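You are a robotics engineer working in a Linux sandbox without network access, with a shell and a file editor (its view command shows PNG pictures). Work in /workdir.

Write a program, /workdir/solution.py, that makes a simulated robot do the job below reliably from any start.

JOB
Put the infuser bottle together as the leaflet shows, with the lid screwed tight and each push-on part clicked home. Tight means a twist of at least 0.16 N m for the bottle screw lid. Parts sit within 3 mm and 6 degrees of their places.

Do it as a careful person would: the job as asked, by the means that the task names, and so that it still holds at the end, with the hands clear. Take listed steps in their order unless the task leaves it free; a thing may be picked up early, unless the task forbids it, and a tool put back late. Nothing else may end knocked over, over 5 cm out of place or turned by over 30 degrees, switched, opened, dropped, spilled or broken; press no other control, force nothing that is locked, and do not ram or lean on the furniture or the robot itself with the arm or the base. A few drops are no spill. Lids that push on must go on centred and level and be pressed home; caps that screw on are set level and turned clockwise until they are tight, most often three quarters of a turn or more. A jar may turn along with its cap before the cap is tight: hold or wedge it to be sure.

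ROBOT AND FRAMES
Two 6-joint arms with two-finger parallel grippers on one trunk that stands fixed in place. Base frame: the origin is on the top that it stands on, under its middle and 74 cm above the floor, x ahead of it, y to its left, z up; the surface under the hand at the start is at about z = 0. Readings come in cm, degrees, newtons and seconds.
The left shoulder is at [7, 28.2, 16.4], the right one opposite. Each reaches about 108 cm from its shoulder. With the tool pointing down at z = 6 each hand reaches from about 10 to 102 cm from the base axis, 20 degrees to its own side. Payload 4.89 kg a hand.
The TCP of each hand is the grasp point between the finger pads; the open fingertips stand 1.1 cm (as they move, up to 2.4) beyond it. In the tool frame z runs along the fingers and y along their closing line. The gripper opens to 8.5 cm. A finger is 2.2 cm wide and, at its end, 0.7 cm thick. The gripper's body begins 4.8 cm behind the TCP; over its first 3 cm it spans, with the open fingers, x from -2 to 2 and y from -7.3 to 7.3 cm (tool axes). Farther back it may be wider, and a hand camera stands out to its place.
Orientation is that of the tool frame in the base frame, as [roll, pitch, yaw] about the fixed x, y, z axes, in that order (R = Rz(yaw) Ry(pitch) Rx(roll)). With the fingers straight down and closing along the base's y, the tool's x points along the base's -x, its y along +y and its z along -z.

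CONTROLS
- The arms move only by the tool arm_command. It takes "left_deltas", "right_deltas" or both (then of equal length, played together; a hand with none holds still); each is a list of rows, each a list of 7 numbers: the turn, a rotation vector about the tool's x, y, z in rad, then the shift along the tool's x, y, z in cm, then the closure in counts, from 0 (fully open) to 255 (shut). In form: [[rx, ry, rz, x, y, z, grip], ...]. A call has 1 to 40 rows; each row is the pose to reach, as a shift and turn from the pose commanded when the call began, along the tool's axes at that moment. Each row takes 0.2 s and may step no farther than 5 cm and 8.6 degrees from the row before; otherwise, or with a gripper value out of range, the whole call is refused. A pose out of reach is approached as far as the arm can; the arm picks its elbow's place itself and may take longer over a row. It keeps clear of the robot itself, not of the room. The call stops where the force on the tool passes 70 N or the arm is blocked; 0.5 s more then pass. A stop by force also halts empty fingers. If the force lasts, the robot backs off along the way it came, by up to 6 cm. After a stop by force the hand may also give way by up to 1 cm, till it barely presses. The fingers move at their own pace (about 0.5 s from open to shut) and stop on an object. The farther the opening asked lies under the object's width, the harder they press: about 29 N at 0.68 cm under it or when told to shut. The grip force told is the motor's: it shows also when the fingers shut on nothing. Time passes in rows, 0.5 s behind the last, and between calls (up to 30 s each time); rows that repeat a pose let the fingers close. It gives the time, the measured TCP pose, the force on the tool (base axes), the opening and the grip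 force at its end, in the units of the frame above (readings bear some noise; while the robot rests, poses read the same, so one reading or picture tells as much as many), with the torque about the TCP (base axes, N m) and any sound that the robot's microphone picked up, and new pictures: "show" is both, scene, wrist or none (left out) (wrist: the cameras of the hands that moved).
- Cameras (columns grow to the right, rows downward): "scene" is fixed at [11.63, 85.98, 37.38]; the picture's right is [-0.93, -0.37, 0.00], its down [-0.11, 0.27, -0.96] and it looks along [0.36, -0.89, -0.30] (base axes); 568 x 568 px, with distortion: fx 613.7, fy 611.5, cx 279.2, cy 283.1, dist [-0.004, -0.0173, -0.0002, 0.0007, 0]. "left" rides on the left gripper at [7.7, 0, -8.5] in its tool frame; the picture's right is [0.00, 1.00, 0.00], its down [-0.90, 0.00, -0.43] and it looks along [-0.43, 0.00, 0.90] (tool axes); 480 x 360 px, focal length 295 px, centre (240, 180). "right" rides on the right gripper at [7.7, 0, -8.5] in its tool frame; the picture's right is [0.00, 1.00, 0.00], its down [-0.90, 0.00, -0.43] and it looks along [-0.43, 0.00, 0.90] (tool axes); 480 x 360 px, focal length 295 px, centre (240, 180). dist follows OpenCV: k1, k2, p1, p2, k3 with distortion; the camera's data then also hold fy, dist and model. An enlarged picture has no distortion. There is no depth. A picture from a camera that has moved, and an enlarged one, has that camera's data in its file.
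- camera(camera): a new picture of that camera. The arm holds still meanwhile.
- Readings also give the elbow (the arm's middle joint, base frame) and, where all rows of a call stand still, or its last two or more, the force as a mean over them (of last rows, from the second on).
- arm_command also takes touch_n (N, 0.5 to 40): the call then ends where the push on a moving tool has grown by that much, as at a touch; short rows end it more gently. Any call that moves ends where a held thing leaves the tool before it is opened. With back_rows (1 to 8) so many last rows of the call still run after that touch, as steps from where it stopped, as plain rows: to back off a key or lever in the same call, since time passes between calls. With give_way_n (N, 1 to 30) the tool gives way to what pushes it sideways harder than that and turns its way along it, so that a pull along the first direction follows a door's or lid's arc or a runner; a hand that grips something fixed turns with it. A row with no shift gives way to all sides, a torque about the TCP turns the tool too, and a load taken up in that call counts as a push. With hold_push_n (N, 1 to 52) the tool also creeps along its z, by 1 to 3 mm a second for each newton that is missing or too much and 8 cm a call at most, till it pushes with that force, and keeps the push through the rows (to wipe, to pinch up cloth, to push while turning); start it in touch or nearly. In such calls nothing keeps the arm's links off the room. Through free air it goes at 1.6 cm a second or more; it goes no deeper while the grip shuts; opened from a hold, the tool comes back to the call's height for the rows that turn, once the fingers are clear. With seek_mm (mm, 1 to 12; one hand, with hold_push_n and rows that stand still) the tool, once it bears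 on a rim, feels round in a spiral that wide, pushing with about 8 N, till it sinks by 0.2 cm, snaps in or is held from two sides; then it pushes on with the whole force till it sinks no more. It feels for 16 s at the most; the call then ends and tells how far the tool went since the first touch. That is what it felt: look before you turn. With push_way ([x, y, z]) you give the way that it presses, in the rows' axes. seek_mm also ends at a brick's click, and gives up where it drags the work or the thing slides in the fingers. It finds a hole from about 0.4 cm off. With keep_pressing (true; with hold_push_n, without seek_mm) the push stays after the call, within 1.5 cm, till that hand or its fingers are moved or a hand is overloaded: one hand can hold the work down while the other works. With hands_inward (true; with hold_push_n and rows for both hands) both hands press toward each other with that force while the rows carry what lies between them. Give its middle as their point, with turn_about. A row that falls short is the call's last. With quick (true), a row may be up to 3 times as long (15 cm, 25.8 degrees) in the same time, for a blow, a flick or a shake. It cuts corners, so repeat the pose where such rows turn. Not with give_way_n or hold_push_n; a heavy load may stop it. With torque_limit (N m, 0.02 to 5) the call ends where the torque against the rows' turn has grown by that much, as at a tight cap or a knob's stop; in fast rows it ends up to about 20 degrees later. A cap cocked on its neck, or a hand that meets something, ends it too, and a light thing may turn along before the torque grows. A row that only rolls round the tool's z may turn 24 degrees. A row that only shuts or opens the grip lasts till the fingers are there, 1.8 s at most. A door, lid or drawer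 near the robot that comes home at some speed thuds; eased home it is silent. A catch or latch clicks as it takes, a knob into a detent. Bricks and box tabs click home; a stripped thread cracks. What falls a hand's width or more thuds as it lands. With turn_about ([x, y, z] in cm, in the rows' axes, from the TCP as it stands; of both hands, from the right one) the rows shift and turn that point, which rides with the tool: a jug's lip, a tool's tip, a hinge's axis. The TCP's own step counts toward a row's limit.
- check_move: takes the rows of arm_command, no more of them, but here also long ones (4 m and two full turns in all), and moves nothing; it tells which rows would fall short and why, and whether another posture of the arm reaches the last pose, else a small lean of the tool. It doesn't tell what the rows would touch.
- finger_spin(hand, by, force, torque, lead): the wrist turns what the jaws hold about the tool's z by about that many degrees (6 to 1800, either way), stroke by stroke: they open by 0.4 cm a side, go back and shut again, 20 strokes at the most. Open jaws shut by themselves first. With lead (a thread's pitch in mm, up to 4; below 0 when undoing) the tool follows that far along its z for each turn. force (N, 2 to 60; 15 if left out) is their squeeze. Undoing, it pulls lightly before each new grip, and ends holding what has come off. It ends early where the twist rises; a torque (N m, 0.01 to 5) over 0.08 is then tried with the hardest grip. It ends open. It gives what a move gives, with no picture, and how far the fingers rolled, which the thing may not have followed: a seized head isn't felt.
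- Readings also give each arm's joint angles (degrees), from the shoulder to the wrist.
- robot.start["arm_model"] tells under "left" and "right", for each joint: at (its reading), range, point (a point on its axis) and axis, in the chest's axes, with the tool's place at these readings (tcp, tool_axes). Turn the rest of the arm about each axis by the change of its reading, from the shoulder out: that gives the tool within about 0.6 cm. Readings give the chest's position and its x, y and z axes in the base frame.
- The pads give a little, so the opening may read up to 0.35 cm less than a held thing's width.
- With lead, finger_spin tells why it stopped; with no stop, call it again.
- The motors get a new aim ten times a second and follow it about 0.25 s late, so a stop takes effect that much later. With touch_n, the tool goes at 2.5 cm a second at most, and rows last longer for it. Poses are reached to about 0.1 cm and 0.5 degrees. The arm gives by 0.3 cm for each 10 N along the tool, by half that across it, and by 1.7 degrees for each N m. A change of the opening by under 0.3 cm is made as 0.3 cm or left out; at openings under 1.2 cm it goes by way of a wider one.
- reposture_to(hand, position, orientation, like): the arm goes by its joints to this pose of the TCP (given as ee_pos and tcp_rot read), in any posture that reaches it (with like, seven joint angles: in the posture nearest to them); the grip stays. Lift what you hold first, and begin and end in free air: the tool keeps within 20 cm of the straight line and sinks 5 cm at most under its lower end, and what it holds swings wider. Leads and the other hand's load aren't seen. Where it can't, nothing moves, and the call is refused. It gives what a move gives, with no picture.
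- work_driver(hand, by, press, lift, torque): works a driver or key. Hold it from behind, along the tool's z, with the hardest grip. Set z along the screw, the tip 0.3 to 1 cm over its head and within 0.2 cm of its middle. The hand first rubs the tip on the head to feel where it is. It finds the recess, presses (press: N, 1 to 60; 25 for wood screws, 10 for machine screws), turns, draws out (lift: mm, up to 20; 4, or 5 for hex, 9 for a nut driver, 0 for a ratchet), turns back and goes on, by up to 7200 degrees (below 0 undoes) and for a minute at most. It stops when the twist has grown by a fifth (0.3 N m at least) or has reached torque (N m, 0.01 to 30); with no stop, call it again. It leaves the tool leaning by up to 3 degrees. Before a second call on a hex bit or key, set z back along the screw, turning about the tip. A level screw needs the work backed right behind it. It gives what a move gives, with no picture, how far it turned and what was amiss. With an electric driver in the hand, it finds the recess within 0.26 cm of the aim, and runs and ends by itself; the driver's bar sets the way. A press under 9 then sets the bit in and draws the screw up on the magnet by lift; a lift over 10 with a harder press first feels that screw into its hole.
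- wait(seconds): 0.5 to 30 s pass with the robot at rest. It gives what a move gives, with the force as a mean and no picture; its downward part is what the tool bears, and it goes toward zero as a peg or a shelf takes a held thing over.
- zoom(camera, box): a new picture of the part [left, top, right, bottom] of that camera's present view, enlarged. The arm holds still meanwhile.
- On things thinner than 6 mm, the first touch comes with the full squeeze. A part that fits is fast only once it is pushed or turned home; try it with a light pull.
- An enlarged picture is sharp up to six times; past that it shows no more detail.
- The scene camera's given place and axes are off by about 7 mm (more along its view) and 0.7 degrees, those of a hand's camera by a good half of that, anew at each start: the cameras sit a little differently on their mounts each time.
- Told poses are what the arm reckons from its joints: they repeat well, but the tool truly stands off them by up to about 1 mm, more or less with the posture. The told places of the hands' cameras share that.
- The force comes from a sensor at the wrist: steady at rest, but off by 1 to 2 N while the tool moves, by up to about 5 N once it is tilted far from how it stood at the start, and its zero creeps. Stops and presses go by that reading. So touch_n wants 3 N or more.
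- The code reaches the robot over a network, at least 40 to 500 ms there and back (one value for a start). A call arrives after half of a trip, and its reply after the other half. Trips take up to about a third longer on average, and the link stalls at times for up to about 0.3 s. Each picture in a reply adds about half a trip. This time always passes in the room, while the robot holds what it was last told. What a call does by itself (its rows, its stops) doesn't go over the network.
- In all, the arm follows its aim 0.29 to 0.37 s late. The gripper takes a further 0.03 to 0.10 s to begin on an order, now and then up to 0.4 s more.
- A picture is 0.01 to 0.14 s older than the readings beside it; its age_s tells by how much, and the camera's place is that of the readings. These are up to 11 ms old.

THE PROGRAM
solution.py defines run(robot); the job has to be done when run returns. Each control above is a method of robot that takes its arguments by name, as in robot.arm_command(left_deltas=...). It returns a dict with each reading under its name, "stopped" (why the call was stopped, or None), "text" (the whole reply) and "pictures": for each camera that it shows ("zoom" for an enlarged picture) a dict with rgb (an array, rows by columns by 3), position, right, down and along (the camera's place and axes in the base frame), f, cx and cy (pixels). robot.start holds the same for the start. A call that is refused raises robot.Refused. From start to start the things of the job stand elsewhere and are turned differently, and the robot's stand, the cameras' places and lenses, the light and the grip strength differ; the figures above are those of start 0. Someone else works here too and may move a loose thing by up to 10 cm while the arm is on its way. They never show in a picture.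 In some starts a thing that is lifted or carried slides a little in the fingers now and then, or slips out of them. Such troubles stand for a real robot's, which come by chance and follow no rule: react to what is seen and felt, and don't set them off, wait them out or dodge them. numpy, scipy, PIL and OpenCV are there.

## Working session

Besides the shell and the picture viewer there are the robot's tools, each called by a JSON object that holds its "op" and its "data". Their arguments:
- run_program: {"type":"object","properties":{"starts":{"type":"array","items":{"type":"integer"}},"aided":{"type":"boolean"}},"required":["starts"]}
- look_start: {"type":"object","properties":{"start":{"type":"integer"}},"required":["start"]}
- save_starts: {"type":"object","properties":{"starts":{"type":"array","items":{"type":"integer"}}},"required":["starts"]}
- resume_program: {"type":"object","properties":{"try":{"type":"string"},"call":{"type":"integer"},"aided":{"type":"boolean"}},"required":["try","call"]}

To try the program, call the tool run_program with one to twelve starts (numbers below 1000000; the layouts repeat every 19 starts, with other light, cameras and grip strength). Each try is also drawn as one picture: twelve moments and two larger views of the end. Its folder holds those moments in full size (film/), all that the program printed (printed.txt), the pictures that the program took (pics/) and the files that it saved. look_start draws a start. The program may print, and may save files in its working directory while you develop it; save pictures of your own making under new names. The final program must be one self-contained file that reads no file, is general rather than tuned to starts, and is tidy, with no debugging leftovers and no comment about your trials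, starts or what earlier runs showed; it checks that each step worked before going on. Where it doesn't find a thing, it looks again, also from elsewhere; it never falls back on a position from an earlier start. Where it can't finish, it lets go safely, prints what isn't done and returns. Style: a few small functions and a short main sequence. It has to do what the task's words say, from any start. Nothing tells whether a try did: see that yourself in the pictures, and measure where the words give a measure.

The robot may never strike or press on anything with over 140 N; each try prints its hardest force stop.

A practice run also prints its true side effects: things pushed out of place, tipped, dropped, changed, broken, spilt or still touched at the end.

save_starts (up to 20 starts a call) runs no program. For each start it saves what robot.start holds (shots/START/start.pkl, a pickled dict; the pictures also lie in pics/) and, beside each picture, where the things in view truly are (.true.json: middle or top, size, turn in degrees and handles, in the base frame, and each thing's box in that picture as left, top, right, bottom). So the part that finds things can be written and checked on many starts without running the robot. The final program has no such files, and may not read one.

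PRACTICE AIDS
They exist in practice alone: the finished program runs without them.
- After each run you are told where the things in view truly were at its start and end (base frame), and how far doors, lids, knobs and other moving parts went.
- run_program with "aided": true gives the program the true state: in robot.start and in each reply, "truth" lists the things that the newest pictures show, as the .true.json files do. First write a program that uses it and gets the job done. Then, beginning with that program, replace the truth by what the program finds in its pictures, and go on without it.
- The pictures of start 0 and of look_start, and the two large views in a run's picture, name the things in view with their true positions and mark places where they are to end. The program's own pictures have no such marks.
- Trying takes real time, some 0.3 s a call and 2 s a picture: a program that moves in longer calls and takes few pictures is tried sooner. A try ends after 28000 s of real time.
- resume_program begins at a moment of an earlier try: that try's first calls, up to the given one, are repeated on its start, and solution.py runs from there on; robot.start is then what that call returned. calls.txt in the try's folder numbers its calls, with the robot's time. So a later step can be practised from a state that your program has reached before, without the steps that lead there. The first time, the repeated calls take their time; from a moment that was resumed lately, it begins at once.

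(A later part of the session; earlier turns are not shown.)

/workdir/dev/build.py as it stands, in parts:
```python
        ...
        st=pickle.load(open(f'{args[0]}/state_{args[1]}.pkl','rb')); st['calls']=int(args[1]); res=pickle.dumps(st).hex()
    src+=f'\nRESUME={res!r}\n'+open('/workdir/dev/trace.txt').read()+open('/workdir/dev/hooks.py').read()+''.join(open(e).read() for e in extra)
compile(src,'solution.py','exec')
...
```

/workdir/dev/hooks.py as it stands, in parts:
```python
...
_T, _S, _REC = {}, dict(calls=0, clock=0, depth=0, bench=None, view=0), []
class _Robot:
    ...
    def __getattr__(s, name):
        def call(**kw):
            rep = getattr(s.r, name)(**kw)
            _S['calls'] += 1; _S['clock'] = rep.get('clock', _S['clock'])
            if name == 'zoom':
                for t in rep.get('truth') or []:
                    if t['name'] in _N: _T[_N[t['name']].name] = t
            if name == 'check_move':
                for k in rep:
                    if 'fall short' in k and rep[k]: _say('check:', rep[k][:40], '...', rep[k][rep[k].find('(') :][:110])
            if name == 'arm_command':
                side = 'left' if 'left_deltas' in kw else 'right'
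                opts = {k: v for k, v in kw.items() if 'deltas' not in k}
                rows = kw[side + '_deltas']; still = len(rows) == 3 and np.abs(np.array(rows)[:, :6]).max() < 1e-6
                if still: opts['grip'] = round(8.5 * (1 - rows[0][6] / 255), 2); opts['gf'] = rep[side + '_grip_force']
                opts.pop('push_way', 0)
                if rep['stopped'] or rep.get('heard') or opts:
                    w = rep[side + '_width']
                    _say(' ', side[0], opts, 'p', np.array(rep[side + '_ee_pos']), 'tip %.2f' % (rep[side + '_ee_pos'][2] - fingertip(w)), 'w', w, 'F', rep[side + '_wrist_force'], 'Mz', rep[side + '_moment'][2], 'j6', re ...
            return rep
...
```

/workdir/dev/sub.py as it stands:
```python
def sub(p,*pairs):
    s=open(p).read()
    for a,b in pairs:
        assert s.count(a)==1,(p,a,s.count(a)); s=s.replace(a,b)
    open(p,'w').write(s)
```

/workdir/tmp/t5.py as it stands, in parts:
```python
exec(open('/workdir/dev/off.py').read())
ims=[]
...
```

{"op": "run_program", "data": {"starts": [0,1,2,6,10,12], "aided": true}}

```text
start 0: the program ran to its end; ended at 926 s after 687 calls; force stops 0; side effects: none; picture: runs/030_start0/film.png
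truly, at the start (base frame, cm): grip sleeve middle [47.1, 25.8, 3.4], turned -168.0 degrees; carry loop middle [29.0, 32.2, 2.0], turned -90.0 degrees; infuser basket middle [37.8, 38.6, 5.8], turned -131.0 degrees; ice stick middle [39.4, 4.9, 4.8], turned 3.0 degrees; seal ring middle [29.0, -8.0, 2.0], turned -90.0 degrees; bottle body middle [45.5, 6.8, 3.5], turned 65.0 degrees; ice stick stopper middle [42.8, -22.3, 1.9], turned -136.0 degrees; strainer middle [37.5, -8.0, 2.6], turned -90.0 degrees; bottle screw lid middle [48.2, -4.0, 3.3], turned -3.0 degrees; drinking spout middle [20.6, -13.9, 1.4], turned 101.0 degrees; spout cap middle [46.1, -17.6, 2.1], turned 38.0 degrees; yellow stock tumbler middle [68.5, 50.5, 4.5], turned 90.0 degrees; bottle leaflet middle [64.4, 5.2, 13.3], turned -89.0 degrees; blue stock tumbler middle [58.5, 57.5, 4.5], turned 90.0 degrees; green stock tumbler middle [67.0, 59.0, 4.5], turned 90.0 degrees; purple stock tumbler middle [68.0, -42.5, 4.5], turned 90.0 degrees
truly, at the end (base frame, cm): grip sleeve middle [33.6, 4.2, 5.8], turned 154.0 degrees; carry loop middle [33.5, 2.7, 14.4], turned -91.0 degrees; infuser basket middle [33.5, 4.1, 12.7], turned 169.0 degrees; ice stick middle [33.5, 4.2, 12.1], turned 5.0 degrees; bottle body middle [33.5, 4.2, 8.8], turned -147.0 degrees; bottle screw lid middle [33.5, 4.2, 17.2], turned 166.0 degrees; drinking spout middle [33.5, 4.2, 20.3], turned 99.0 degrees; spout cap middle [33.5, 4.2, 21.0], turned 68.0 degrees; blue stock tumbler middle [58.5, 57.5, 4.5], turned 90.0 degrees; purple stock tumbler middle [68.0, -42.5, 4.5], turned 90.0 degrees; red stock tumbler middle [67.5, -51.0, 4.5], turned 90.0 degrees; yellow stock tumbler middle [68.5, 50.5, 4.5],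 turned 90.0 degrees; green stock tumbler middle [67.0, 59.0, 4.5], turned 90.0 degrees

start 1: the program ran to its end; ended at 959 s after 735 calls; force stops 0; side effects: none; picture: runs/030_start1/film.png
truly, at the start (base frame, cm): grip sleeve middle [27.6, 16.0, 3.4], turned 158.0 degrees; carry loop middle [19.0, 27.2, 2.0], turned -90.0 degrees; infuser basket middle [30.7, 43.8, 2.0], turned -168.0 degrees; ice stick middle [40.4, 10.7, 4.8], turned -111.0 degrees; seal ring middle [19.0, -13.0, 2.0], turned -90.0 degrees; bottle body middle [30.7, 0.9, 3.5], turned -131.0 degrees; ice stick stopper middle [37.7, -30.6, 1.9], turned -66.0 degrees; strainer middle [27.5, -13.0, 2.6], turned -90.0 degrees; bottle screw lid middle [36.6, -21.9, 3.3], turned -142.0 degrees; spout cap middle [41.0, -0.4, 2.1], turned 136.0 degrees; bottle leaflet middle [54.2, 0.4, 13.3], turned -91.0 degrees; yellow stock tumbler middle [58.5, 45.5, 4.5], turned 90.0 degrees; purple stock tumbler middle [58.0, -47.5, 4.5], turned 90.0 degrees; blue stock tumbler middle [48.5, 52.5, 4.5], turned 90.0 degrees; bottle work board middle [27.5, -1.0, 1.1], turned -90.0 degrees; green stock tumbler middle [57.0, 54.0, 4.5], turned 90.0 degrees
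truly, at the end (base frame, cm): grip sleeve middle [23.6, -1.1, 13.1], turned 130.0 degrees; carry loop middle [19.0, 27.2, 2.0], turned -90.0 degrees; infuser basket middle [30.7, 43.8, 2.0], turned -168.0 degrees; ice stick middle [40.4, 10.7, 4.8], turned -111.0 degrees; seal ring middle [19.0, -13.0, 2.0], turned -90.0 degrees; bottle body middle [23.5, -1.1, 8.8], turned 40.0 degrees; ice stick stopper middle [37.7, -30.6, 1.9], turned -66.0 degrees; strainer middle [27.5, -13.0, 2.6], turned -90.0 degrees; bottle screw lid middle [36.6, -21.9, 3.3], turned -142.0 degrees; spout cap middle [41.0, -0.4, 2.1], turned 136.0 degrees; blue stock tumbler middle [48.5, 52.5, 4.5], turned 90.0 degrees; purple stock tumbler middle [58.0, -47.5, 4.5], turned 90.0 degrees; yellow stock tumbler middle [58.5, 45.5, 4.5], turned 90.0 degrees; green stock tumbler middle [57.0, 54.0, 4.5], turned 90.0 degrees; red stock tumbler middle [57.5, -56.0, 4.5], turned 90.0 degrees
looking for the boot
the sleeve does not sit right
looking for the sleeve
the sleeve is not to be seen
looking for the sleeve
the sleeve is not to be seen
looking for the sleeve
the sleeve is not to be seen
looking for the sleeve
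the sleeve is not to be seen
looking for the sleeve
the sleeve is not to be seen
EXC Trouble('the sleeve could not be fitted')

start 2: the program ran to its end; ended at 643 s after 458 calls; force stops 0; side effects: none; picture: runs/030_start2/film.png
truly, at the start (base frame, cm): grip sleeve middle [28.4, 21.4, 3.4], turned -37.0 degrees; carry loop middle [19.0, 32.2, 2.0], turned -90.0 degrees; infuser basket middle [49.0, 32.7, 2.0], turned -85.0 degrees; ice stick middle [40.3, 14.1, 4.8], turned 61.0 degrees; seal ring middle [19.0, -8.0, 2.0], turned -90.0 degrees; bottle body middle [39.2, 22.6, 3.5], turned 163.0 degrees; ice stick stopper middle [30.4, -19.8, 1.9], turned 143.0 degrees; strainer middle [27.5, -8.0, 2.6], turned -90.0 degrees; bottle screw lid middle [38.8, 7.5, 3.3], turned 59.0 degrees; spout cap middle [40.3, -5.4, 2.1], turned 171.0 degrees; bottle leaflet middle [54.8, 4.0, 13.3], turned -90.0 degrees; yellow stock tumbler middle [58.5, 50.5, 4.5], turned 90.0 degrees; purple stock tumbler middle [58.0, -42.5, 4.5], turned 90.0 degrees; blue stock tumbler middle [48.5, 57.5, 4.5], turned 90.0 degrees; green stock tumbler middle [57.0, 59.0, 4.5], turned 90.0 degrees; red stock tumbler middle [57.5, -51.0, 4.5], turned 90.0 degrees
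truly, at the end (base frame, cm): grip sleeve middle [23.6, 4.1, 5.8], turned -65.0 degrees; carry loop middle [23.6, 2.5, 14.4], turned -90.0 degrees; infuser basket middle [49.0, 32.7, 2.0], turned -85.0 degrees; ice stick middle [40.3, 14.1, 4.8], turned 61.0 degrees; seal ring middle [19.0, -8.0, 2.0], turned -90.0 degrees; bottle body middle [23.6, 4.0, 8.8], turned -102.0 degrees; ice stick stopper middle [30.4, -19.8, 1.9], turned 143.0 degrees; strainer middle [27.5, -8.0, 2.6], turned -90.0 degrees; bottle screw lid middle [38.8, 7.5, 3.3], turned 59.0 degrees; drinking spout middle [10.7, -1.2, 1.4], turned -156.0 degrees; spout cap middle [40.3, -5.4, 2.1], turned 171.0 degrees; purple stock tumbler middle [58.0, -42.5, 4.5], turned 90.0 degrees; blue stock tumbler middle [48.5, 57.5, 4.5], turned 90.0 degrees; red stock tumbler middle [57.5, -51.0, 4.5], turned 90.0 degrees; yellow stock tumbler middle [58.5, 50.5, 4.5], turned 90.0 degrees; green stock tumbler middle [57.0, 59.0, 4.5], turned 90.0 degrees
no hand can get at the basket
no hand can get at the basket
no hand can get at the basket
no hand can get at the basket
no hand can get at the basket
no hand can get at the basket
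EXC Trouble('the basket could not be fitted')

start 6: the program ran to its end; ended at 337 s after 232 calls; force stops 0; side effects: none; picture: runs/030_start6/film.png
truly, at the start (base frame, cm): grip sleeve middle [43.0, 6.3, 3.4], turned -159.0 degrees; carry loop middle [24.0, 32.2, 2.0], turned -90.0 degrees; infuser basket middle [42.0, 33.0, 5.8], turned 7.0 degrees; ice stick middle [43.9, 18.6, 4.8], turned -143.0 degrees; seal ring middle [24.0, -8.0, 2.0], turned -90.0 degrees; bottle body middle [38.1, 22.0, 3.5], turned -166.0 degrees; ice stick stopper middle [35.4, -36.3, 0.9], turned -155.0 degrees; strainer middle [32.5, -8.0, 2.6], turned -90.0 degrees; bottle screw lid middle [34.2, -15.2, 3.3], turned -108.0 degrees; spout cap middle [42.7, -14.8, 2.1], turned 166.0 degrees; purple stock tumbler middle [63.0, -42.5, 4.5], turned 90.0 degrees; bottle leaflet middle [58.8, 0.1, 13.3], turned -90.0 degrees; red stock tumbler middle [62.5, -51.0, 4.5], turned 90.0 degrees; bottle work board middle [32.5, 4.0, 1.1], turned -90.0 degrees; bottle boot middle [28.5, 4.0, 2.1], turned -90.0 degrees; yellow stock tumbler middle [63.5, 50.5, 4.5], turned 90.0 degrees
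truly, at the end (base frame, cm): grip sleeve middle [28.5, 4.1, 5.8], turned 175.0 degrees; carry loop middle [31.2, 27.7, 1.2], turned 16.0 degrees; infuser basket middle [42.0, 33.0, 5.8], turned 7.0 degrees; ice stick middle [43.9, 18.6, 4.8], turned -143.0 degrees; bottle body middle [28.5, 4.0, 8.8], turned 31.0 degrees; ice stick stopper middle [35.4, -36.3, 0.9], turned -155.0 degrees; bottle screw lid middle [34.2, -15.2, 3.3], turned -108.0 degrees; spout cap middle [42.7, -14.8, 2.1], turned 166.0 degrees; bottle boot middle [28.5, 4.0, 2.1], turned -90.0 degrees; bottle work board middle [32.5, 4.0, 1.1], turned -90.0 degrees; yellow stock tumbler middle [63.5, 50.5, 4.5], turned 90.0 degrees; bottle leaflet middle [58.8, 0.1, 13.3], turned -90.0 degrees
there is no room over the bottle for the carry loop
EXC Trouble('the carry loop slipped out of the fingers')

start 10: the program did not end by itself; ended at 10411 s after 11435 calls; force stops 0; side effects: bt flask is still touched; bt lid is still touched; picture: runs/030_start10/film.png
truly, at the start (base frame, cm): grip sleeve middle [32.0, 10.9, 3.4], turned -156.0 degrees; carry loop middle [24.0, 22.2, 2.0], turned -90.0 degrees; infuser basket middle [31.8, 26.9, 5.8], turned -99.0 degrees; ice stick middle [44.7, -0.6, 4.8], turned 112.0 degrees; seal ring middle [24.0, -18.0, 2.0], turned -90.0 degrees; bottle body middle [41.0, 15.0, 8.4], turned -90.0 degrees; ice stick stopper middle [38.6, -33.2, 1.9], turned -101.0 degrees; strainer middle [32.5, -18.0, 2.6], turned -90.0 degrees; bottle screw lid middle [38.4, -1.1, 3.3], turned 70.0 degrees; drinking spout middle [18.8, -21.6, 2.3], turned 60.0 degrees; spout cap middle [31.5, -26.7, 2.1], turned 47.0 degrees; bottle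 leaflet middle [59.8, -6.0, 13.3], turned -90.0 degrees; purple stock tumbler middle [63.0, -52.5, 4.5], turned 90.0 degrees; red stock tumbler middle [62.5, -61.0, 4.5], turned 90.0 degrees; bottle work board middle [32.5, -6.0, 1.1], turned -90.0 degrees; yellow stock tumbler middle [63.5, 40.5, 4.5], turned 90.0 degrees
truly, at the end (base frame, cm): grip sleeve middle [28.5, -6.0, 5.8], turned -178.0 degrees; carry loop middle [28.4, -7.6, 14.4], turned -94.0 degrees; infuser basket middle [28.6, -6.0, 12.7], turned -149.0 degrees; ice stick middle [28.3, -6.4, 12.1], turned 102.0 degrees; seal ring middle [28.5, -6.1, 16.9], turned -81.0 degrees; bottle body middle [28.6, -6.0, 8.8], turned -126.0 degrees; strainer middle [28.5, -6.1, 17.9], turned -66.0 degrees; bottle screw lid middle [28.5, -6.1, 17.9], turned -125.0 degrees; drinking spout middle [18.9, -21.5, 2.3], turned 60.0 degrees; spout cap middle [31.6, -26.6, 2.1], turned 47.0 degrees; bottle boot middle [28.6, -6.0, 2.1], turned -94.0 degrees; bottle work board middle [32.6, -5.9, 1.1], turned -90.0 degrees; bottle leaflet middle [59.8, -6.0, 13.3], turned -90.0 degrees

start 12: the program ran to its end; ended at 861 s after 704 calls; force stops 0; side effects: none; picture: runs/030_start12/film.png
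truly, at the start (base frame, cm): grip sleeve middle [35.7, -22.2, 3.4], turned -47.0 degrees; carry loop middle [19.0, 17.2, 2.0], turned -90.0 degrees; infuser basket middle [29.6, 15.3, 5.8], turned -157.0 degrees; ice stick middle [32.7, -4.5, 4.8], turned 176.0 degrees; seal ring middle [19.0, -23.0, 2.0], turned -90.0 degrees; bottle body middle [38.3, 10.2, 3.5], turned 69.0 degrees; ice stick stopper middle [22.4, -43.2, 1.9], turned -148.0 degrees; strainer middle [27.5, -23.0, 2.6], turned -90.0 degrees; bottle screw lid middle [29.0, -31.9, 3.3], turned 152.0 degrees; spout cap middle [33.4, -12.6, 2.1], turned -16.0 degrees; bottle leaflet middle [54.8, -12.7, 13.3], turned -90.0 degrees; purple stock tumbler middle [58.0, -57.5, 4.5], turned 90.0 degrees; red stock tumbler middle [57.5, -66.0, 4.5], turned 90.0 degrees; bottle work board middle [27.5, -11.0, 1.1], turned -90.0 degrees; bottle boot middle [23.5, -11.0, 2.1], turned -90.0 degrees
truly, at the end (base frame, cm): grip sleeve middle [23.6, -11.0, 5.8], turned -21.0 degrees; carry loop middle [23.5, -12.5, 14.4], turned -93.0 degrees; infuser basket middle [23.6, -11.0, 12.7], turned 173.0 degrees; bottle body middle [23.6, -11.0, 8.8], turned -145.0 degrees; bottle screw lid middle [23.6, -11.0, 17.2], turned 5.0 degrees; drinking spout middle [23.6, -11.0, 20.3], turned 99.0 degrees; spout cap middle [23.6, -11.0, 21.0], turned -17.0 degrees; blue stock tumbler middle [48.5, 42.5, 4.5], turned 90.0 degrees; yellow stock tumbler middle [58.5, 35.5, 4.5], turned 90.0 degrees; purple stock tumbler middle [58.0, -57.5, 4.5], turned 90.0 degrees; red stock tumbler middle [57.5, -66.0, 4.5], turned 90.0 degrees; bottle leaflet middle [54.8, -12.7, 13.3], turned -90.0 degrees
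```

```bash
cd /workdir
sed -n '/> approach lid/,$p' runs/030_start10/log.txt | grep -v "fit approach" | head -50 | cut -c1-220; echo; sed -n '/> pick ice/,/= mount stopper/p' runs/030_start10/log.txt | grep -v "fit approach" | cut -c1-200
```

```text
[434 501s]  > approach lid
[438 505s]   = plan_grasp lid [38.43 -1.09  3.13] tilt 0.3 err [ 0.03  0.01 -0.17] true tilt 0 -> ('left', (330, 0, np.float64(2.345)))
[444 511s]  > pick lid
[448 517s]     l {'touch_n': 4} p [38.4  -1.13  5.17] tip 3.44 w 6.75 F [-0.1, 0.0, 0.5] Mz 0.02 j6 8.8  
[452 522s]     l {'grip': 4.57, 'gf': 23.7} p [38.37 -1.01  5.2 ] tip 3.17 w 5.52 F [-1.1, 0.6, 1.2] Mz 0.03 j6 8.5  
[455 528s]  > hold_bottle right
[458 537s]     r {'touch_n': 4} p [28.6  -6.   10.37] tip 9.25 w 8.52 F [-4.3, -1.5, -4.6] Mz -0.58 j6 7.3  
[459 539s]     r {'grip': 6.5, 'gf': 0.1} p [28.6  -6.   10.37] tip 8.57 w 6.51 F [-4.4, -1.6, -5.0] Mz -0.6 j6 7.3  
[460 540s]     r {'grip': 5.8, 'gf': 0.2} p [28.6  -6.   10.37] tip 8.41 w 5.85 F [-4.5, -1.9, -4.7] Mz -0.64 j6 7.3  
[461 542s]     r {'grip': 5.3, 'gf': 0.0} p [28.6  -6.   10.36] tip 8.29 w 5.31 F [-4.0, -2.1, -4.6] Mz -0.61 j6 7.3  
[462 543s]     r {'grip': 4.0, 'gf': 27.7} p [28.6  -6.01 10.37] tip 8.27 w 5.13 F [-4.3, -2.2, -4.1] Mz -0.63 j6 7.2  
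[462 543s]  > carry_over lid left
[471 554s]   fit locate_bottle strainer [87, 88, 89] score 0.42 moved [-0.05  0.06  0.  ] [28.61 -6.04 17.86] tilt 0.0 err [ 0.01  0.06 -0.04] true tilt 0
[471 554s]   fit locate_bottle strainer [87, 88, 89] score 0.41 moved [ 0.  0. -0.] [28.61 -6.04 17.86] tilt 0.0 err [ 0.01  0.06 -0.04] true tilt 0
[471 554s]   fit locate_bottle strainer [87, 88, 89] score 0.42 moved [-0.05  0.06  0.  ] [28.61 -6.04 17.86] tilt 0.0 err [ 0.01  0.06 -0.04] true tilt 0
[471 554s]   fit locate_bottle strainer [87, 88, 89] score 0.42 moved [0. 0. 0.] [28.61 -6.04 17.86] tilt 0.0 err [ 0.01  0.06 -0.04] true tilt 0
[472 554s]    fit check_load lid [90] score 0.49 moved [-0.03 -0.05  0.05] [28.69 -6.08 23.44] tilt 1.1 err [-0.01  0.02 -0.06] true tilt 0
[472 554s]    fit check_load lid [90] score 0.49 moved [-0.03 -0.05  0.04] [28.69 -6.07 23.44] tilt 1.2 err [-0.01  0.03 -0.06] true tilt 0
[472 554s]   = check_load lid [28.72 -6.02 23.4 ] tilt 0.1 err [ 0.02  0.08 -0.1 ] true tilt 0 -> 
[475 558s]  > lower lid left
[478 566s]     l {'touch_n': 4} p [28.67 -6.14 21.3 ] tip 19.27 w 5.52 F [0.1, 0.2, 0.3] Mz 0.02 j6 -144.7 stopped in row 22 (left hand): the force on the tool changed 
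[485 574s]     l {'touch_n': 4} p [28.71 -6.14 21.28] tip 19.25 w 5.52 F [0.1, 0.2, 0.3] Mz 0.02 j6 -144.7 stopped in row 9 (left hand): the force on the tool changed  
[490 583s]     l {'touch_n': 4} p [28.59 -6.   19.9 ] tip 17.87 w 5.52 F [-0.5, 0.5, 0.9] Mz 0.02 j6 -144.7 stopped in row 16 (left hand): the force on the tool changed 
[490 583s]  > screw_tight lid left
[491 584s]     l {'hold_push_n': 6} p [28.6  -6.03 19.89] tip 17.86 w 5.52 F [-0.8, 1.9, 5.3] Mz 0.04 j6 -144.6  
[492 586s]     l {'hold_push_n': 6, 'torque_limit': 0.15} p [28.52 -6.11 19.87] tip 17.84 w 5.52 F [0.6, 3.3, 5.2] Mz 0.06 j6 -175.1  
[493 587s]     l {'hold_push_n': 6, 'torque_limit': 0.15} p [28.49 -6.14 19.88] tip 17.85 w 5.52 F [1.4, 3.6, 5.4] Mz 0.07 j6 -175.4  
[494 588s]     l {'hold_push_n': 6, 'torque_limit': 0.15} p [28.49 -6.14 19.88] tip 17.85 w 5.52 F [1.7, 3.7, 5.7] Mz 0.07 j6 -175.4  
[495 589s]     l {'hold_push_n': 6, 'torque_limit': 0.15} p [28.49 -6.14 19.88] tip 17.85 w 5.52 F [1.3, 3.8, 5.7] Mz 0.06 j6 -175.4  
[496 590s]     l {'hold_push_n': 6, 'torque_limit': 0.15} p [28.49 -6.14 19.88] tip 17.85 w 5.52 F [1.7, 3.7, 5.4] Mz 0.06 j6 -175.5  
[497 591s]     l {'hold_push_n': 6, 'torque_limit': 0.15} p [28.49 -6.15 19.88] tip 17.85 w 5.52 F [1.6, 3.8, 5.5] Mz 0.06 j6 -175.5  
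[498 592s]     l {'hold_push_n': 6, 'torque_limit': 0.15} p [28.49 -6.15 19.88] tip 17.85 w 5.52 F [1.5, 3.9, 5.5] Mz 0.06 j6 -175.5  
[499 592s]     l {'hold_push_n': 6, 'torque_limit': 0.15} p [28.49 -6.15 19.88] tip 17.85 w 5.52 F [1.5, 3.6, 5.4] Mz 0.05 j6 -175.5  
[500 593s]     l {'hold_push_n': 6, 'torque_limit': 0.15} p [28.49 -6.15 19.88] tip 17.85 w 5.52 F [1.4, 3.9, 5.4] Mz 0.06 j6 -175.5  
[501 594s]     l {'hold_push_n': 6, 'torque_limit': 0.15} p [28.49 -6.15 19.88] tip 17.85 w 5.52 F [1.5, 3.7, 5.6] Mz 0.05 j6 -175.5  
[502 595s]     l {'hold_push_n': 6, 'torque_limit': 0.15} p [28.49 -6.15 19.88] tip 17.85 w 5.52 F [1.6, 3.7, 5.5] Mz 0.05 j6 -175.5  
[503 596s]     l {'hold_push_n': 6, 'torque_limit': 0.15} p [28.49 -6.15 19.88] tip 17.85 w 5.52 F [1.7, 3.9, 5.8] Mz 0.05 j6 -175.5  
[504 597s]     l {'hold_push_n': 6, 'torque_limit': 0.15} p [28.49 -6.15 19.88] tip 17.85 w 5.52 F [1.2, 3.5, 5.5] Mz 0.04 j6 -175.5  
[505 598s]     l {'hold_push_n': 6, 'torque_limit': 0.15} p [28.49 -6.15 19.88] tip 17.85 w 5.52 F [1.6, 3.4, 5.6] Mz 0.04 j6 -175.5  
[506 599s]     l {'hold_push_n': 6, 'torque_limit': 0.15} p [28.49 -6.15 19.88] tip 17.85 w 5.52 F [1.3, 3.6, 5.4] Mz 0.05 j6 -175.5  
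[507 600s]     l {'hold_push_n': 6, 'torque_limit': 0.15} p [28.49 -6.15 19.88] tip 17.85 w 5.52 F [1.7, 3.3, 5.6] Mz 0.04 j6 -175.5  
[508 600s]     l {'hold_push_n': 6, 'torque_limit': 0.15} p [28.49 -6.15 19.88] tip 17.85 w 5.52 F [1.5, 3.8, 5.5] Mz 0.04 j6 -175.5  
[509 601s]     l {'hold_push_n': 6, 'torque_limit': 0.15} p [28.49 -6.15 19.88] tip 17.85 w 5.52 F [1.3, 3.6, 5.7] Mz 0.04 j6 -175.5  
[510 602s]     l {'hold_push_n': 6, 'torque_limit': 0.15} p [28.49 -6.15 19.88] tip 17.85 w 5.52 F [1.4, 3.9, 5.6] Mz 0.04 j6 -175.5  
[511 603s]     l {'hold_push_n': 6, 'torque_limit': 0.15} p [28.49 -6.15 19.88] tip 17.85 w 5.52 F [1.4, 3.8, 5.8] Mz 0.03 j6 -175.5  
[512 604s]     l {'hold_push_n': 6, 'torque_limit': 0.15} p [28.49 -6.15 19.88] tip 17.85 w 5.52 F [1.5, 3.8, 5.5] Mz 0.04 j6 -175.5  
[513 605s]     l {'hold_push_n': 6, 'torque_limit': 0.15} p [28.49 -6.15 19.88] tip 17.85 w 5.52 F [1.5, 3.8, 5.9] Mz 0.05 j6 -175.5  
[514 606s]     l {'hold_push_n': 6, 'torque_limit': 0.15} p [28.49 -6.15 19.88] tip 17.85 w 5.52 F [1.4, 3.7, 5.6] Mz 0.03 j6 -175.5  
[515 607s]     l {'hold_push_n': 6, 'torque_limit': 0.15} p [28.49 -6.15 19.88] tip 17.85 w 5.52 F [1.6, 3.5, 5.5] Mz 0.05 j6 -175.5  
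[516 608s]     l {'hold_push_n': 6, 'torque_limit': 0.15} p [28.49 -6.15 19.88] tip 17.85 w 5.52 F [1.7, 3.7, 5.4] Mz 0.04 j6 -175.5  

[251 305s]  > pick ice stick
[255 310s]     r {'touch_n': 4} p [44.75 -0.62 10.5 ] tip 8.16 w 3.39 F [-0.8, 0.2, 0.0] Mz 0.01 j6 3.4  
[259 315s]     r {'grip': 2.5, 'gf': 0.1} p [44.76 -0.59 10.5 ] tip 8.09 w 2.49 F [-1.0, -0.2, 0.1] Mz 0.01 j6 2.9  
[260 317s]     r {'grip': 1.73, 'gf': 13.3} p [44.76 -0.6  10.51] tip 8.08 w 2.16 F [-0.6, -0.5, 0.0] Mz 0.02 j6 2.9  
[263 320s]  > carry_over ice stick right
[272 326s]   fit locate_bottle basket [55, 56, 57] score 0.43 moved [ 0.05 -0.06 -0.01] [28.55 -6.18 12.64] tilt 0.0 err [ 0.05 -0.08 -0.06] true tilt 0
[272 326s]   fit locate_bottle basket [55, 56, 57] score 0.44 moved [ 0.   -0.   -0.01] [28.55 -6.18 12.63] tilt 0.0 err [ 0.05 -0.08 -0.07] true tilt 0
[272 326s]   fit locate_bottle basket [55, 56, 57] score 0.44 moved [ 0.05 -0.06 -0.01] [28.55 -6.18 12.64] tilt 0.0 err [ 0.05 -0.08 -0.06] true tilt 0
[272 326s]   fit locate_bottle basket [55, 56, 57] score 0.45 moved [ 0.   -0.   -0.01] [28.55 -6.18 12.63] tilt 0.0 err [ 0.05 -0.08 -0.07] true tilt 0
[273 326s]    fit check_load ice stick [58] score 0.62 moved [-0.02  0.   -0.02] [28.45 -6.05 23.53] tilt 0.0 err [-0.05 -0.05  0.03] true tilt 0
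[273 326s]    fit check_load ice stick [58] score 0.63 moved [-0.04 -0.01  0.02] [28.43 -6.07 23.57] tilt 0.2 err [-0.07 -0.07  0.07] true tilt 0
[273 326s]   = check_load ice stick [28.47 -6.06 23.55] tilt 0.0 err [-0.03 -0.06  0.05] true tilt 0 -> 
[276 330s]  > lower ice stick right
[280 342s]     r {'touch_n': 4} p [28.61 -6.18 22.14] tip 19.71 w 2.16 F [-1.2, 0.0, -0.1] Mz 0.02 j6 8.9  
[281 345s]     r {'touch_n': 4} p [28.6  -6.12 20.01] tip 17.58 w 2.16 F [-0.8, -0.1, -0.5] Mz 0.01 j6 9.0  
[282 347s]    r {'grip': 2.1, 'gf': 0.1} p [28.6  -6.12 20.01] tip 17.58 w 2.07 F [-1.3, -0.3, -0.2] Mz 0.0 j6 9.0  
[283 348s]    r {'grip': 2.4, 'gf': 0.0} p [28.6  -6.12 20.01] tip 17.59 w 2.4 F [-0.8, 0.2, 0.2] Mz 0.01 j6 9.0  
[290 353s]   fit is_seated ice stick [59, 60] score 0.57 moved [ 0.12  0.03 -0.02] [28.67 -6.15 12.02] tilt 1.6 err [ 0.17 -0.05 -0.08] true tilt 0
[290 353s]  = is_seated ice stick [28.67 -6.15 12.02] tilt 1.6 err [ 0.17 -0.05 -0.08] true tilt 0 -> True
[290 353s] = mount ice stick [28.67 -6.15 12.04] tilt 0.0 err [ 0.17 -0.05 -0.06] true tilt 0 -> True
[290 353s]  > approach stopper
[292 353s]   = plan_grasp stopper [ 38.62 -33.23   1.93] tilt 0.8 err [ 0.02 -0.03  0.03] true tilt 0 -> ('right', (15, 0, 0.68))
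[298 358s]  > pick stopper
[302 363s]     r {'touch_n': 4} p [ 38.65 -33.19   4.75] tip 2.33 w 2.37 F [-1.1, -0.4, 0.1] Mz 0.01 j6 -23.1  
[306 368s]     r {'grip': 1.5, 'gf': 0.0} p [ 38.65 -33.29   4.65] tip 2.20 w 1.44 F [-0.8, 0.7, 0.2] Mz 0.01 j6 -23.2  
[307 369s]     r {'grip': 0.83, 'gf': 12.1} p [ 38.65 -33.29   4.67] tip 2.22 w 1.2 F [-0.3, 0.5, 0.1] Mz 0.0 j6 -23.2  
[310 373s]  > carry_over stopper right
[319 380s]   fit locate_bottle ice stick [63, 64, 65] score 0.43 moved [-0.1   0.03 -0.03] [28.58 -6.12 12.01] tilt 0.0 err [ 0.08 -0.02 -0.09] true tilt 0
[319 380s]   fit locate_bottle ice stick [63, 64, 65] score 0.43 moved [ 0.    0.   -0.01] [28.58 -6.12 12.  ] tilt 0.0 err [ 0.08 -0.02 -0.1 ] true tilt 0
[319 380s]   fit locate_bottle ice stick [63, 64, 65] score 0.43 moved [-0.1   0.03 -0.03] [28.57 -6.12 12.01] tilt 0.0 err [ 0.07 -0.02 -0.09] true tilt 0
[319 380s]   fit locate_bottle ice stick [63, 64, 65] score 0.43 moved [ 0.    0.   -0.01] [28.58 -6.12 12.  ] tilt 0.0 err [ 0.08 -0.02 -0.1 ] true tilt 0
[320 380s]    fit check_load stopper [66] score 0.65 moved [ 0.08 -0.05 -0.01] [28.71 -6.2  20.69] tilt 0.5 err [ 0.01 -0.   -0.11] true tilt 1
[320 380s]    fit check_load stopper [66] score 0.66 moved [ 0.08 -0.05 -0.02] [28.71 -6.2  20.69] tilt 0.7 err [ 0.01  0.   -0.11] true tilt 1
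[320 380s]   = check_load stopper [28.63 -6.15 20.7 ] tilt 0.2 err [-0.07  0.05 -0.1 ] true tilt 1 -> 
[323 384s]  > lower stopper right
[327 392s]     r {'touch_n': 4} p [28.74 -6.17 19.93] tip 17.48 w 1.2 F [-1.0, 0.1, 2.2] Mz 0.01 j6 -20.2  
[328 393s]    r {'grip': 1.7, 'gf': 0.1} p [28.74 -6.16 19.93] tip 17.49 w 1.71 F [-0.7, 0.1, 3.1] Mz 0.01 j6 -20.2  
[328 393s]  > press stopper right
[332 398s]     r {'grip': 0.0, 'gf': 21.4} p [28.72 -6.08 21.23] tip 18.81 w 0.0 F [-0.7, 0.0, 0.3] Mz -0.01 j6 -20.1  
[336 405s]     r {'touch_n': 4} p [28.6  -6.05 19.92] tip 17.50 w 0.0 F [-1.2, -0.1, 1.3] Mz 0.01 j6 -20.2 stopped in row 15 (right hand): the force on the tool change 
[337 407s]     r {'hold_push_n': 14} p [28.64 -5.99 19.82] tip 17.40 w 0.0 F [-1.2, -0.5, 14.9] Mz 0.0 j6 -20.3  
[338 409s]     r {'hold_push_n': 22} p [28.74 -6.03 19.69] tip 17.27 w 0.0 F [-1.4, -0.9, 22.0] Mz 0.0 j6 -20.5  snap
[346 414s]   fit is_seated stopper [67, 68] score 0.55 moved [0.05 0.06 0.07] [28.63 -6.06 16.43] tilt 0.3 err [ 0.03 -0.06  0.03] true tilt 0
[346 414s]  = is_seated stopper [28.63 -6.06 16.43] tilt 0.3 err [ 0.03 -0.06  0.03] true tilt 0 -> True
[346 414s] = mount stopper [28.63 -6.06 16.36] tilt 0.0 err [ 0.03 -0.06 -0.04] true tilt 0 -> True
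```

```bash
cd /workdir
python - <<'E'
import sys; sys.path.insert(0,'/workdir/dev')
from sub import sub
sub('/workdir/dev/hooks.py',
("            if name == 'zoom':\n","            if _S['calls'] > 1500 or _S['clock'] > 1700 or _tm.process_time() > 700: raise RuntimeError('watchdog')\n            if name == 'zoom':\n"))
E
rm -rf runs/030_start10/pics runs/030_start10/film; du -sh runs; grep -n "while" src/*.py
echo; sed -n '1,/> approach body/p' runs/030_start1/log.txt | cut -c1-170 | grep -v cand | head -12;  sed -n '/> pick sleeve/,/! mount/p' runs/030_start1/log.txt | grep -v "fit approach" | cut -c1-200 | head -30
```

```text
972M	runs
src/6_steps.py:392:        while arm.joints[5] < 160:
src/6_steps.py:394:                while arm.joints[5] < 168 and arm.moment[2] - slack < 0.3:

[3 4s]   l {'grip': 8.5, 'gf': 0.0} p [51.84 21.58 29.42] tip 28.29 w 8.5 F [-0.1, 0.0, 0.0] Mz 0.01 j6 8.6  
[18 20s]   r {'grip': 8.5, 'gf': 0.1} p [ 43.99 -41.91  29.97] tip 28.84 w 8.5 F [0.2, 0.3, 0.1] Mz 0.01 j6 -20.6  
[32 33s] = identify boot [ 37.28 -22.02   3.27] tilt 0.1 err [ 13.78 -21.02   1.17] true tilt 0 -> True
[32 33s] = identify body [30.74  0.71  3.58] tilt 84.6 err [ 0.04 -0.19  0.08] true tilt 90 az 63 true yaw -131.0 -> True
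[50 63s] > search boot
[56 80s]  = identify boot [23.43 -0.15  1.91] tilt 0.7 err [-0.07  0.85 -0.19] true tilt 0 -> True
[62 92s]  = identify boot [23.62 -0.53  2.09] tilt 0.4 err [ 0.12  0.47 -0.01] true tilt 0 -> True
[100 143s] = identify body [30.62  0.87  3.19] tilt 92.4 err [-0.08 -0.03 -0.31] true tilt 90 az -118 true yaw -131.0 -> True
[100 143s] = identify sleeve [27.64 15.99  3.41] tilt 0.3 err [ 0.04 -0.01  0.01] true tilt 0 -> True
[100 143s]  handle -89.0 true -90.0
[100 143s] = identify carry loop [18.95 28.68  1.7 ] tilt 1.1 err [-0.05 -0.02 -0.2 ] true tilt 0 yaw -89.0 true -90.0 -> True
[100 143s] = identify basket [30.8  43.85  1.67] tilt 82.9 err [ 0.1   0.05 -0.33] true tilt 87 az 90 true yaw -168.0 -> True
[187 297s]  > pick sleeve
[191 304s]     l {'touch_n': 4} p [29.06 18.41  7.07] tip 4.63 w 1.79 F [0.9, 0.0, 0.2] Mz 0.01 j6 -8.8  
[195 309s]     l {'grip': 0.0, 'gf': 33.9} p [29.02 18.39  7.05] tip 4.61 w 0.51 F [1.3, -0.6, 0.4] Mz -0.02 j6 -8.2  
[198 314s]  > carry_over sleeve left
[207 321s]   fit locate_bottle body [45, 46, 47] score 0.44 moved [ 0.02 -0.02  0.  ] [23.6  -1.09  8.8 ] tilt 0.0 err [ 0.1  -0.09  0.  ] true tilt 0
[207 321s]   fit locate_bottle body [45, 46, 47] score 0.44 moved [-0. -0.  0.] [23.59 -1.09  8.8 ] tilt 0.0 err [ 0.09 -0.09  0.  ] true tilt 0
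[207 321s]   fit locate_bottle body [45, 46, 47] score 0.44 moved [ 0.02 -0.02 -0.  ] [23.6  -1.09  8.8 ] tilt 0.0 err [ 0.1  -0.09 -0.  ] true tilt 0
[207 321s]   fit locate_bottle body [45, 46, 47] score 0.43 moved [0. 0. 0.] [23.6  -1.09  8.8 ] tilt 0.0 err [ 0.1  -0.09  0.  ] true tilt 0
[208 321s]    fit check_load sleeve [48] score 0.56 moved [ 0.06  0.02 -0.06] [23.65 -1.   20.85] tilt 0.8 err [ 0.05 -0.   -0.05] true tilt 0
[208 321s]    fit check_load sleeve [48] score 0.54 moved [ 0.06  0.02 -0.06] [23.65 -1.01 20.85] tilt 0.9 err [ 0.05 -0.01 -0.05] true tilt 0
[208 321s]   = check_load sleeve [23.59 -1.03 20.91] tilt 0.2 err [-0.01 -0.03  0.01] true tilt 0 -> 
[211 327s]  > lower sleeve left
[215 338s]     l {'touch_n': 4} p [26.06  0.29 18.72] tip 16.28 w 0.51 F [0.1, -0.2, 4.4] Mz -0.01 j6 -12.5  
[216 340s]    l {'grip': 1.37, 'gf': 0.1} p [26.12  0.34 18.74] tip 16.29 w 1.4 F [1.4, 0.2, 4.0] Mz -0.01 j6 -12.6  
[225 348s]   fit is_seated sleeve [49, 50] score 0.11 moved [-0.04 -0.12  0.07] [23.56 -1.21  5.85] tilt 1.5 err [-0.04 -0.11 -7.25] true tilt 3
[225 348s]  = is_seated sleeve [23.56 -1.21  5.85] tilt 1.5 err [-0.04 -0.11 -7.25] true tilt 3 -> False
[225 348s] ! mount the sleeve does not sit right
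```

```bash
cd /workdir && sed -n '/> approach carry/,$p' runs/030_start6/log.txt | grep -v "fit approach" | cut -c1-200 | head -40; echo; sed -n '/> approach basket/,/! mount/p' runs/030_start2/log.txt | grep -v "fit approach" | cut -c1-200 | head -14; grep -h "cand body" runs/030_start{0,1,2,6,12}/log.txt | cut -c1-150
```

```text
[196 293s]  > approach carry loop
[199 297s]    check: row 16, 17 (row 16: the arm would meet t ... (row 16: the arm would meet the other arm; short by 1.9 cm and 1.0 degrees; no clear posture reaches the last 
[200 297s]    check: row 15, 16 (row 15: the arm would meet t ... (row 15: the arm would meet the other arm; short by 1.4 cm and 1.0 degrees; no clear posture reaches the last 
[201 297s]    check: row 15, 16 (row 15: the arm would meet t ... (row 15: the arm would meet the other arm; short by 1.5 cm and 2.0 degrees; no clear posture reaches the last 
[202 297s]    check: row 15, 16 (row 15: the arm would meet t ... (row 15: the arm would meet the other arm; short by 1.3 cm and 0.0 degrees; no clear posture reaches the last 
[203 297s]    check: row 16, 17 (row 16: the arm would meet t ... (row 16: the arm would meet the other arm; short by 2.1 cm and 1.0 degrees; no clear posture reaches the last 
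[204 297s]    check: row 16, 17 (row 16: the arm would meet t ... (row 16: the arm would meet the other arm; short by 1.9 cm and 1.0 degrees; no clear posture reaches the last 
[205 297s]    check: row 17 (row 17: the arm would meet the o ... (row 17: the arm would meet the other arm; short by 5.7 cm and 0.0 degrees; another posture of the arm reaches
[206 297s]    check: row 16, 17 (row 16: the arm would meet t ... (row 16: the arm would meet the other arm; short by 1.3 cm and 1.0 degrees; no clear posture reaches the last 
[207 297s]    check: row 16, 17 (row 16: the arm would meet t ... (row 16: the arm would meet the other arm; short by 1.6 cm and 1.0 degrees; no clear posture reaches the last 
[208 297s]    check: row 15, 16 (row 15: the arm would meet t ... (row 15: the arm would meet the other arm; short by 0.9 cm and 1.0 degrees; no clear posture reaches the last 
[209 297s]    check: row 15, 16 (row 15: the arm would meet t ... (row 15: the arm would meet the other arm; short by 0.8 cm and 0.0 degrees; no clear posture reaches the last 
[210 297s]    check: row 16, 17 (row 16: the arm would meet t ... (row 16: the arm would meet the other arm; short by 1.5 cm and 1.0 degrees; no clear posture reaches the last 
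[211 297s]    check: row 15, 16 (row 15: the arm would meet t ... (row 15: the arm would meet the other arm; short by 2.3 cm and 1.0 degrees; no clear posture reaches the last 
[212 297s]    check: row 15, 16 (row 15: the arm would meet t ... (row 15: the arm would meet the other arm; short by 2.9 cm and 2.0 degrees; no clear posture reaches the last 
[214 297s]   = plan_grasp carry loop [23.98 33.77  1.92] tilt 0.3 err [-0.02  0.07  0.02] true tilt 0 yaw -89.5 true -90.0 -> ('right', (315, 4, 0.45))
[220 313s]  > pick carry loop
[224 319s]     r {'touch_n': 4} p [24.1  33.85  3.71] tip 2.00 w 6.84 F [0.5, 0.3, 0.1] Mz 0.0 j6 -159.3  
[228 325s]     r {'grip': 4.6, 'gf': 23.4} p [24.06 33.95  3.84] tip 1.83 w 5.6 F [0.8, 0.5, 0.7] Mz 0.01 j6 -159.4  
[229 326s]  > carry_over carry loop right
[229 326s]  ! carry_over there is no room over the bottle for the carry loop
[229 326s] ! mount there is no room over the bottle for the carry loop
[229 326s] > put_down carry loop right
[232 337s]    r {} p [30.28 27.28 14.16] tip 11.97 w 4.64 F [0.0, 0.2, 0.1] Mz -0.01 j6 85.1 stopped in row 5 (right hand): the held thing left the tool; thud
[232 337s] ! put_down the carry loop slipped out of the fingers
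[232 337s] 
[232 337s] END cpu 53

[242 312s]  > approach basket
[248 326s]   = identify basket [48.98 32.67  1.99] tilt 87.5 err [-0.02 -0.03 -0.01] true tilt 87 az 5 true yaw -85.0 -> True
[248 326s]   ! plan_grasp no hand can get at the basket
[248 326s]  ! approach no hand can get at the basket
[248 326s] ! mount no hand can get at the basket
[278 355s]  > approach basket
[284 385s]   = identify basket [48.97 32.71  2.09] tilt 87.5 err [-0.03  0.01  0.09] true tilt 87 az 5 true yaw -85.0 -> True
[284 385s]   ! plan_grasp no hand can get at the basket
[284 385s]  ! approach no hand can get at the basket
[284 385s] ! mount no hand can get at the basket
[314 414s]  > approach basket
[320 442s]   = identify basket [49.   32.67  2.03] tilt 87.0 err [ 0.   -0.03  0.03] true tilt 87 az 5 true yaw -85.0 -> True
[320 442s]   ! plan_grasp no hand can get at the basket
[320 442s]  ! approach no hand can get at the basket
```

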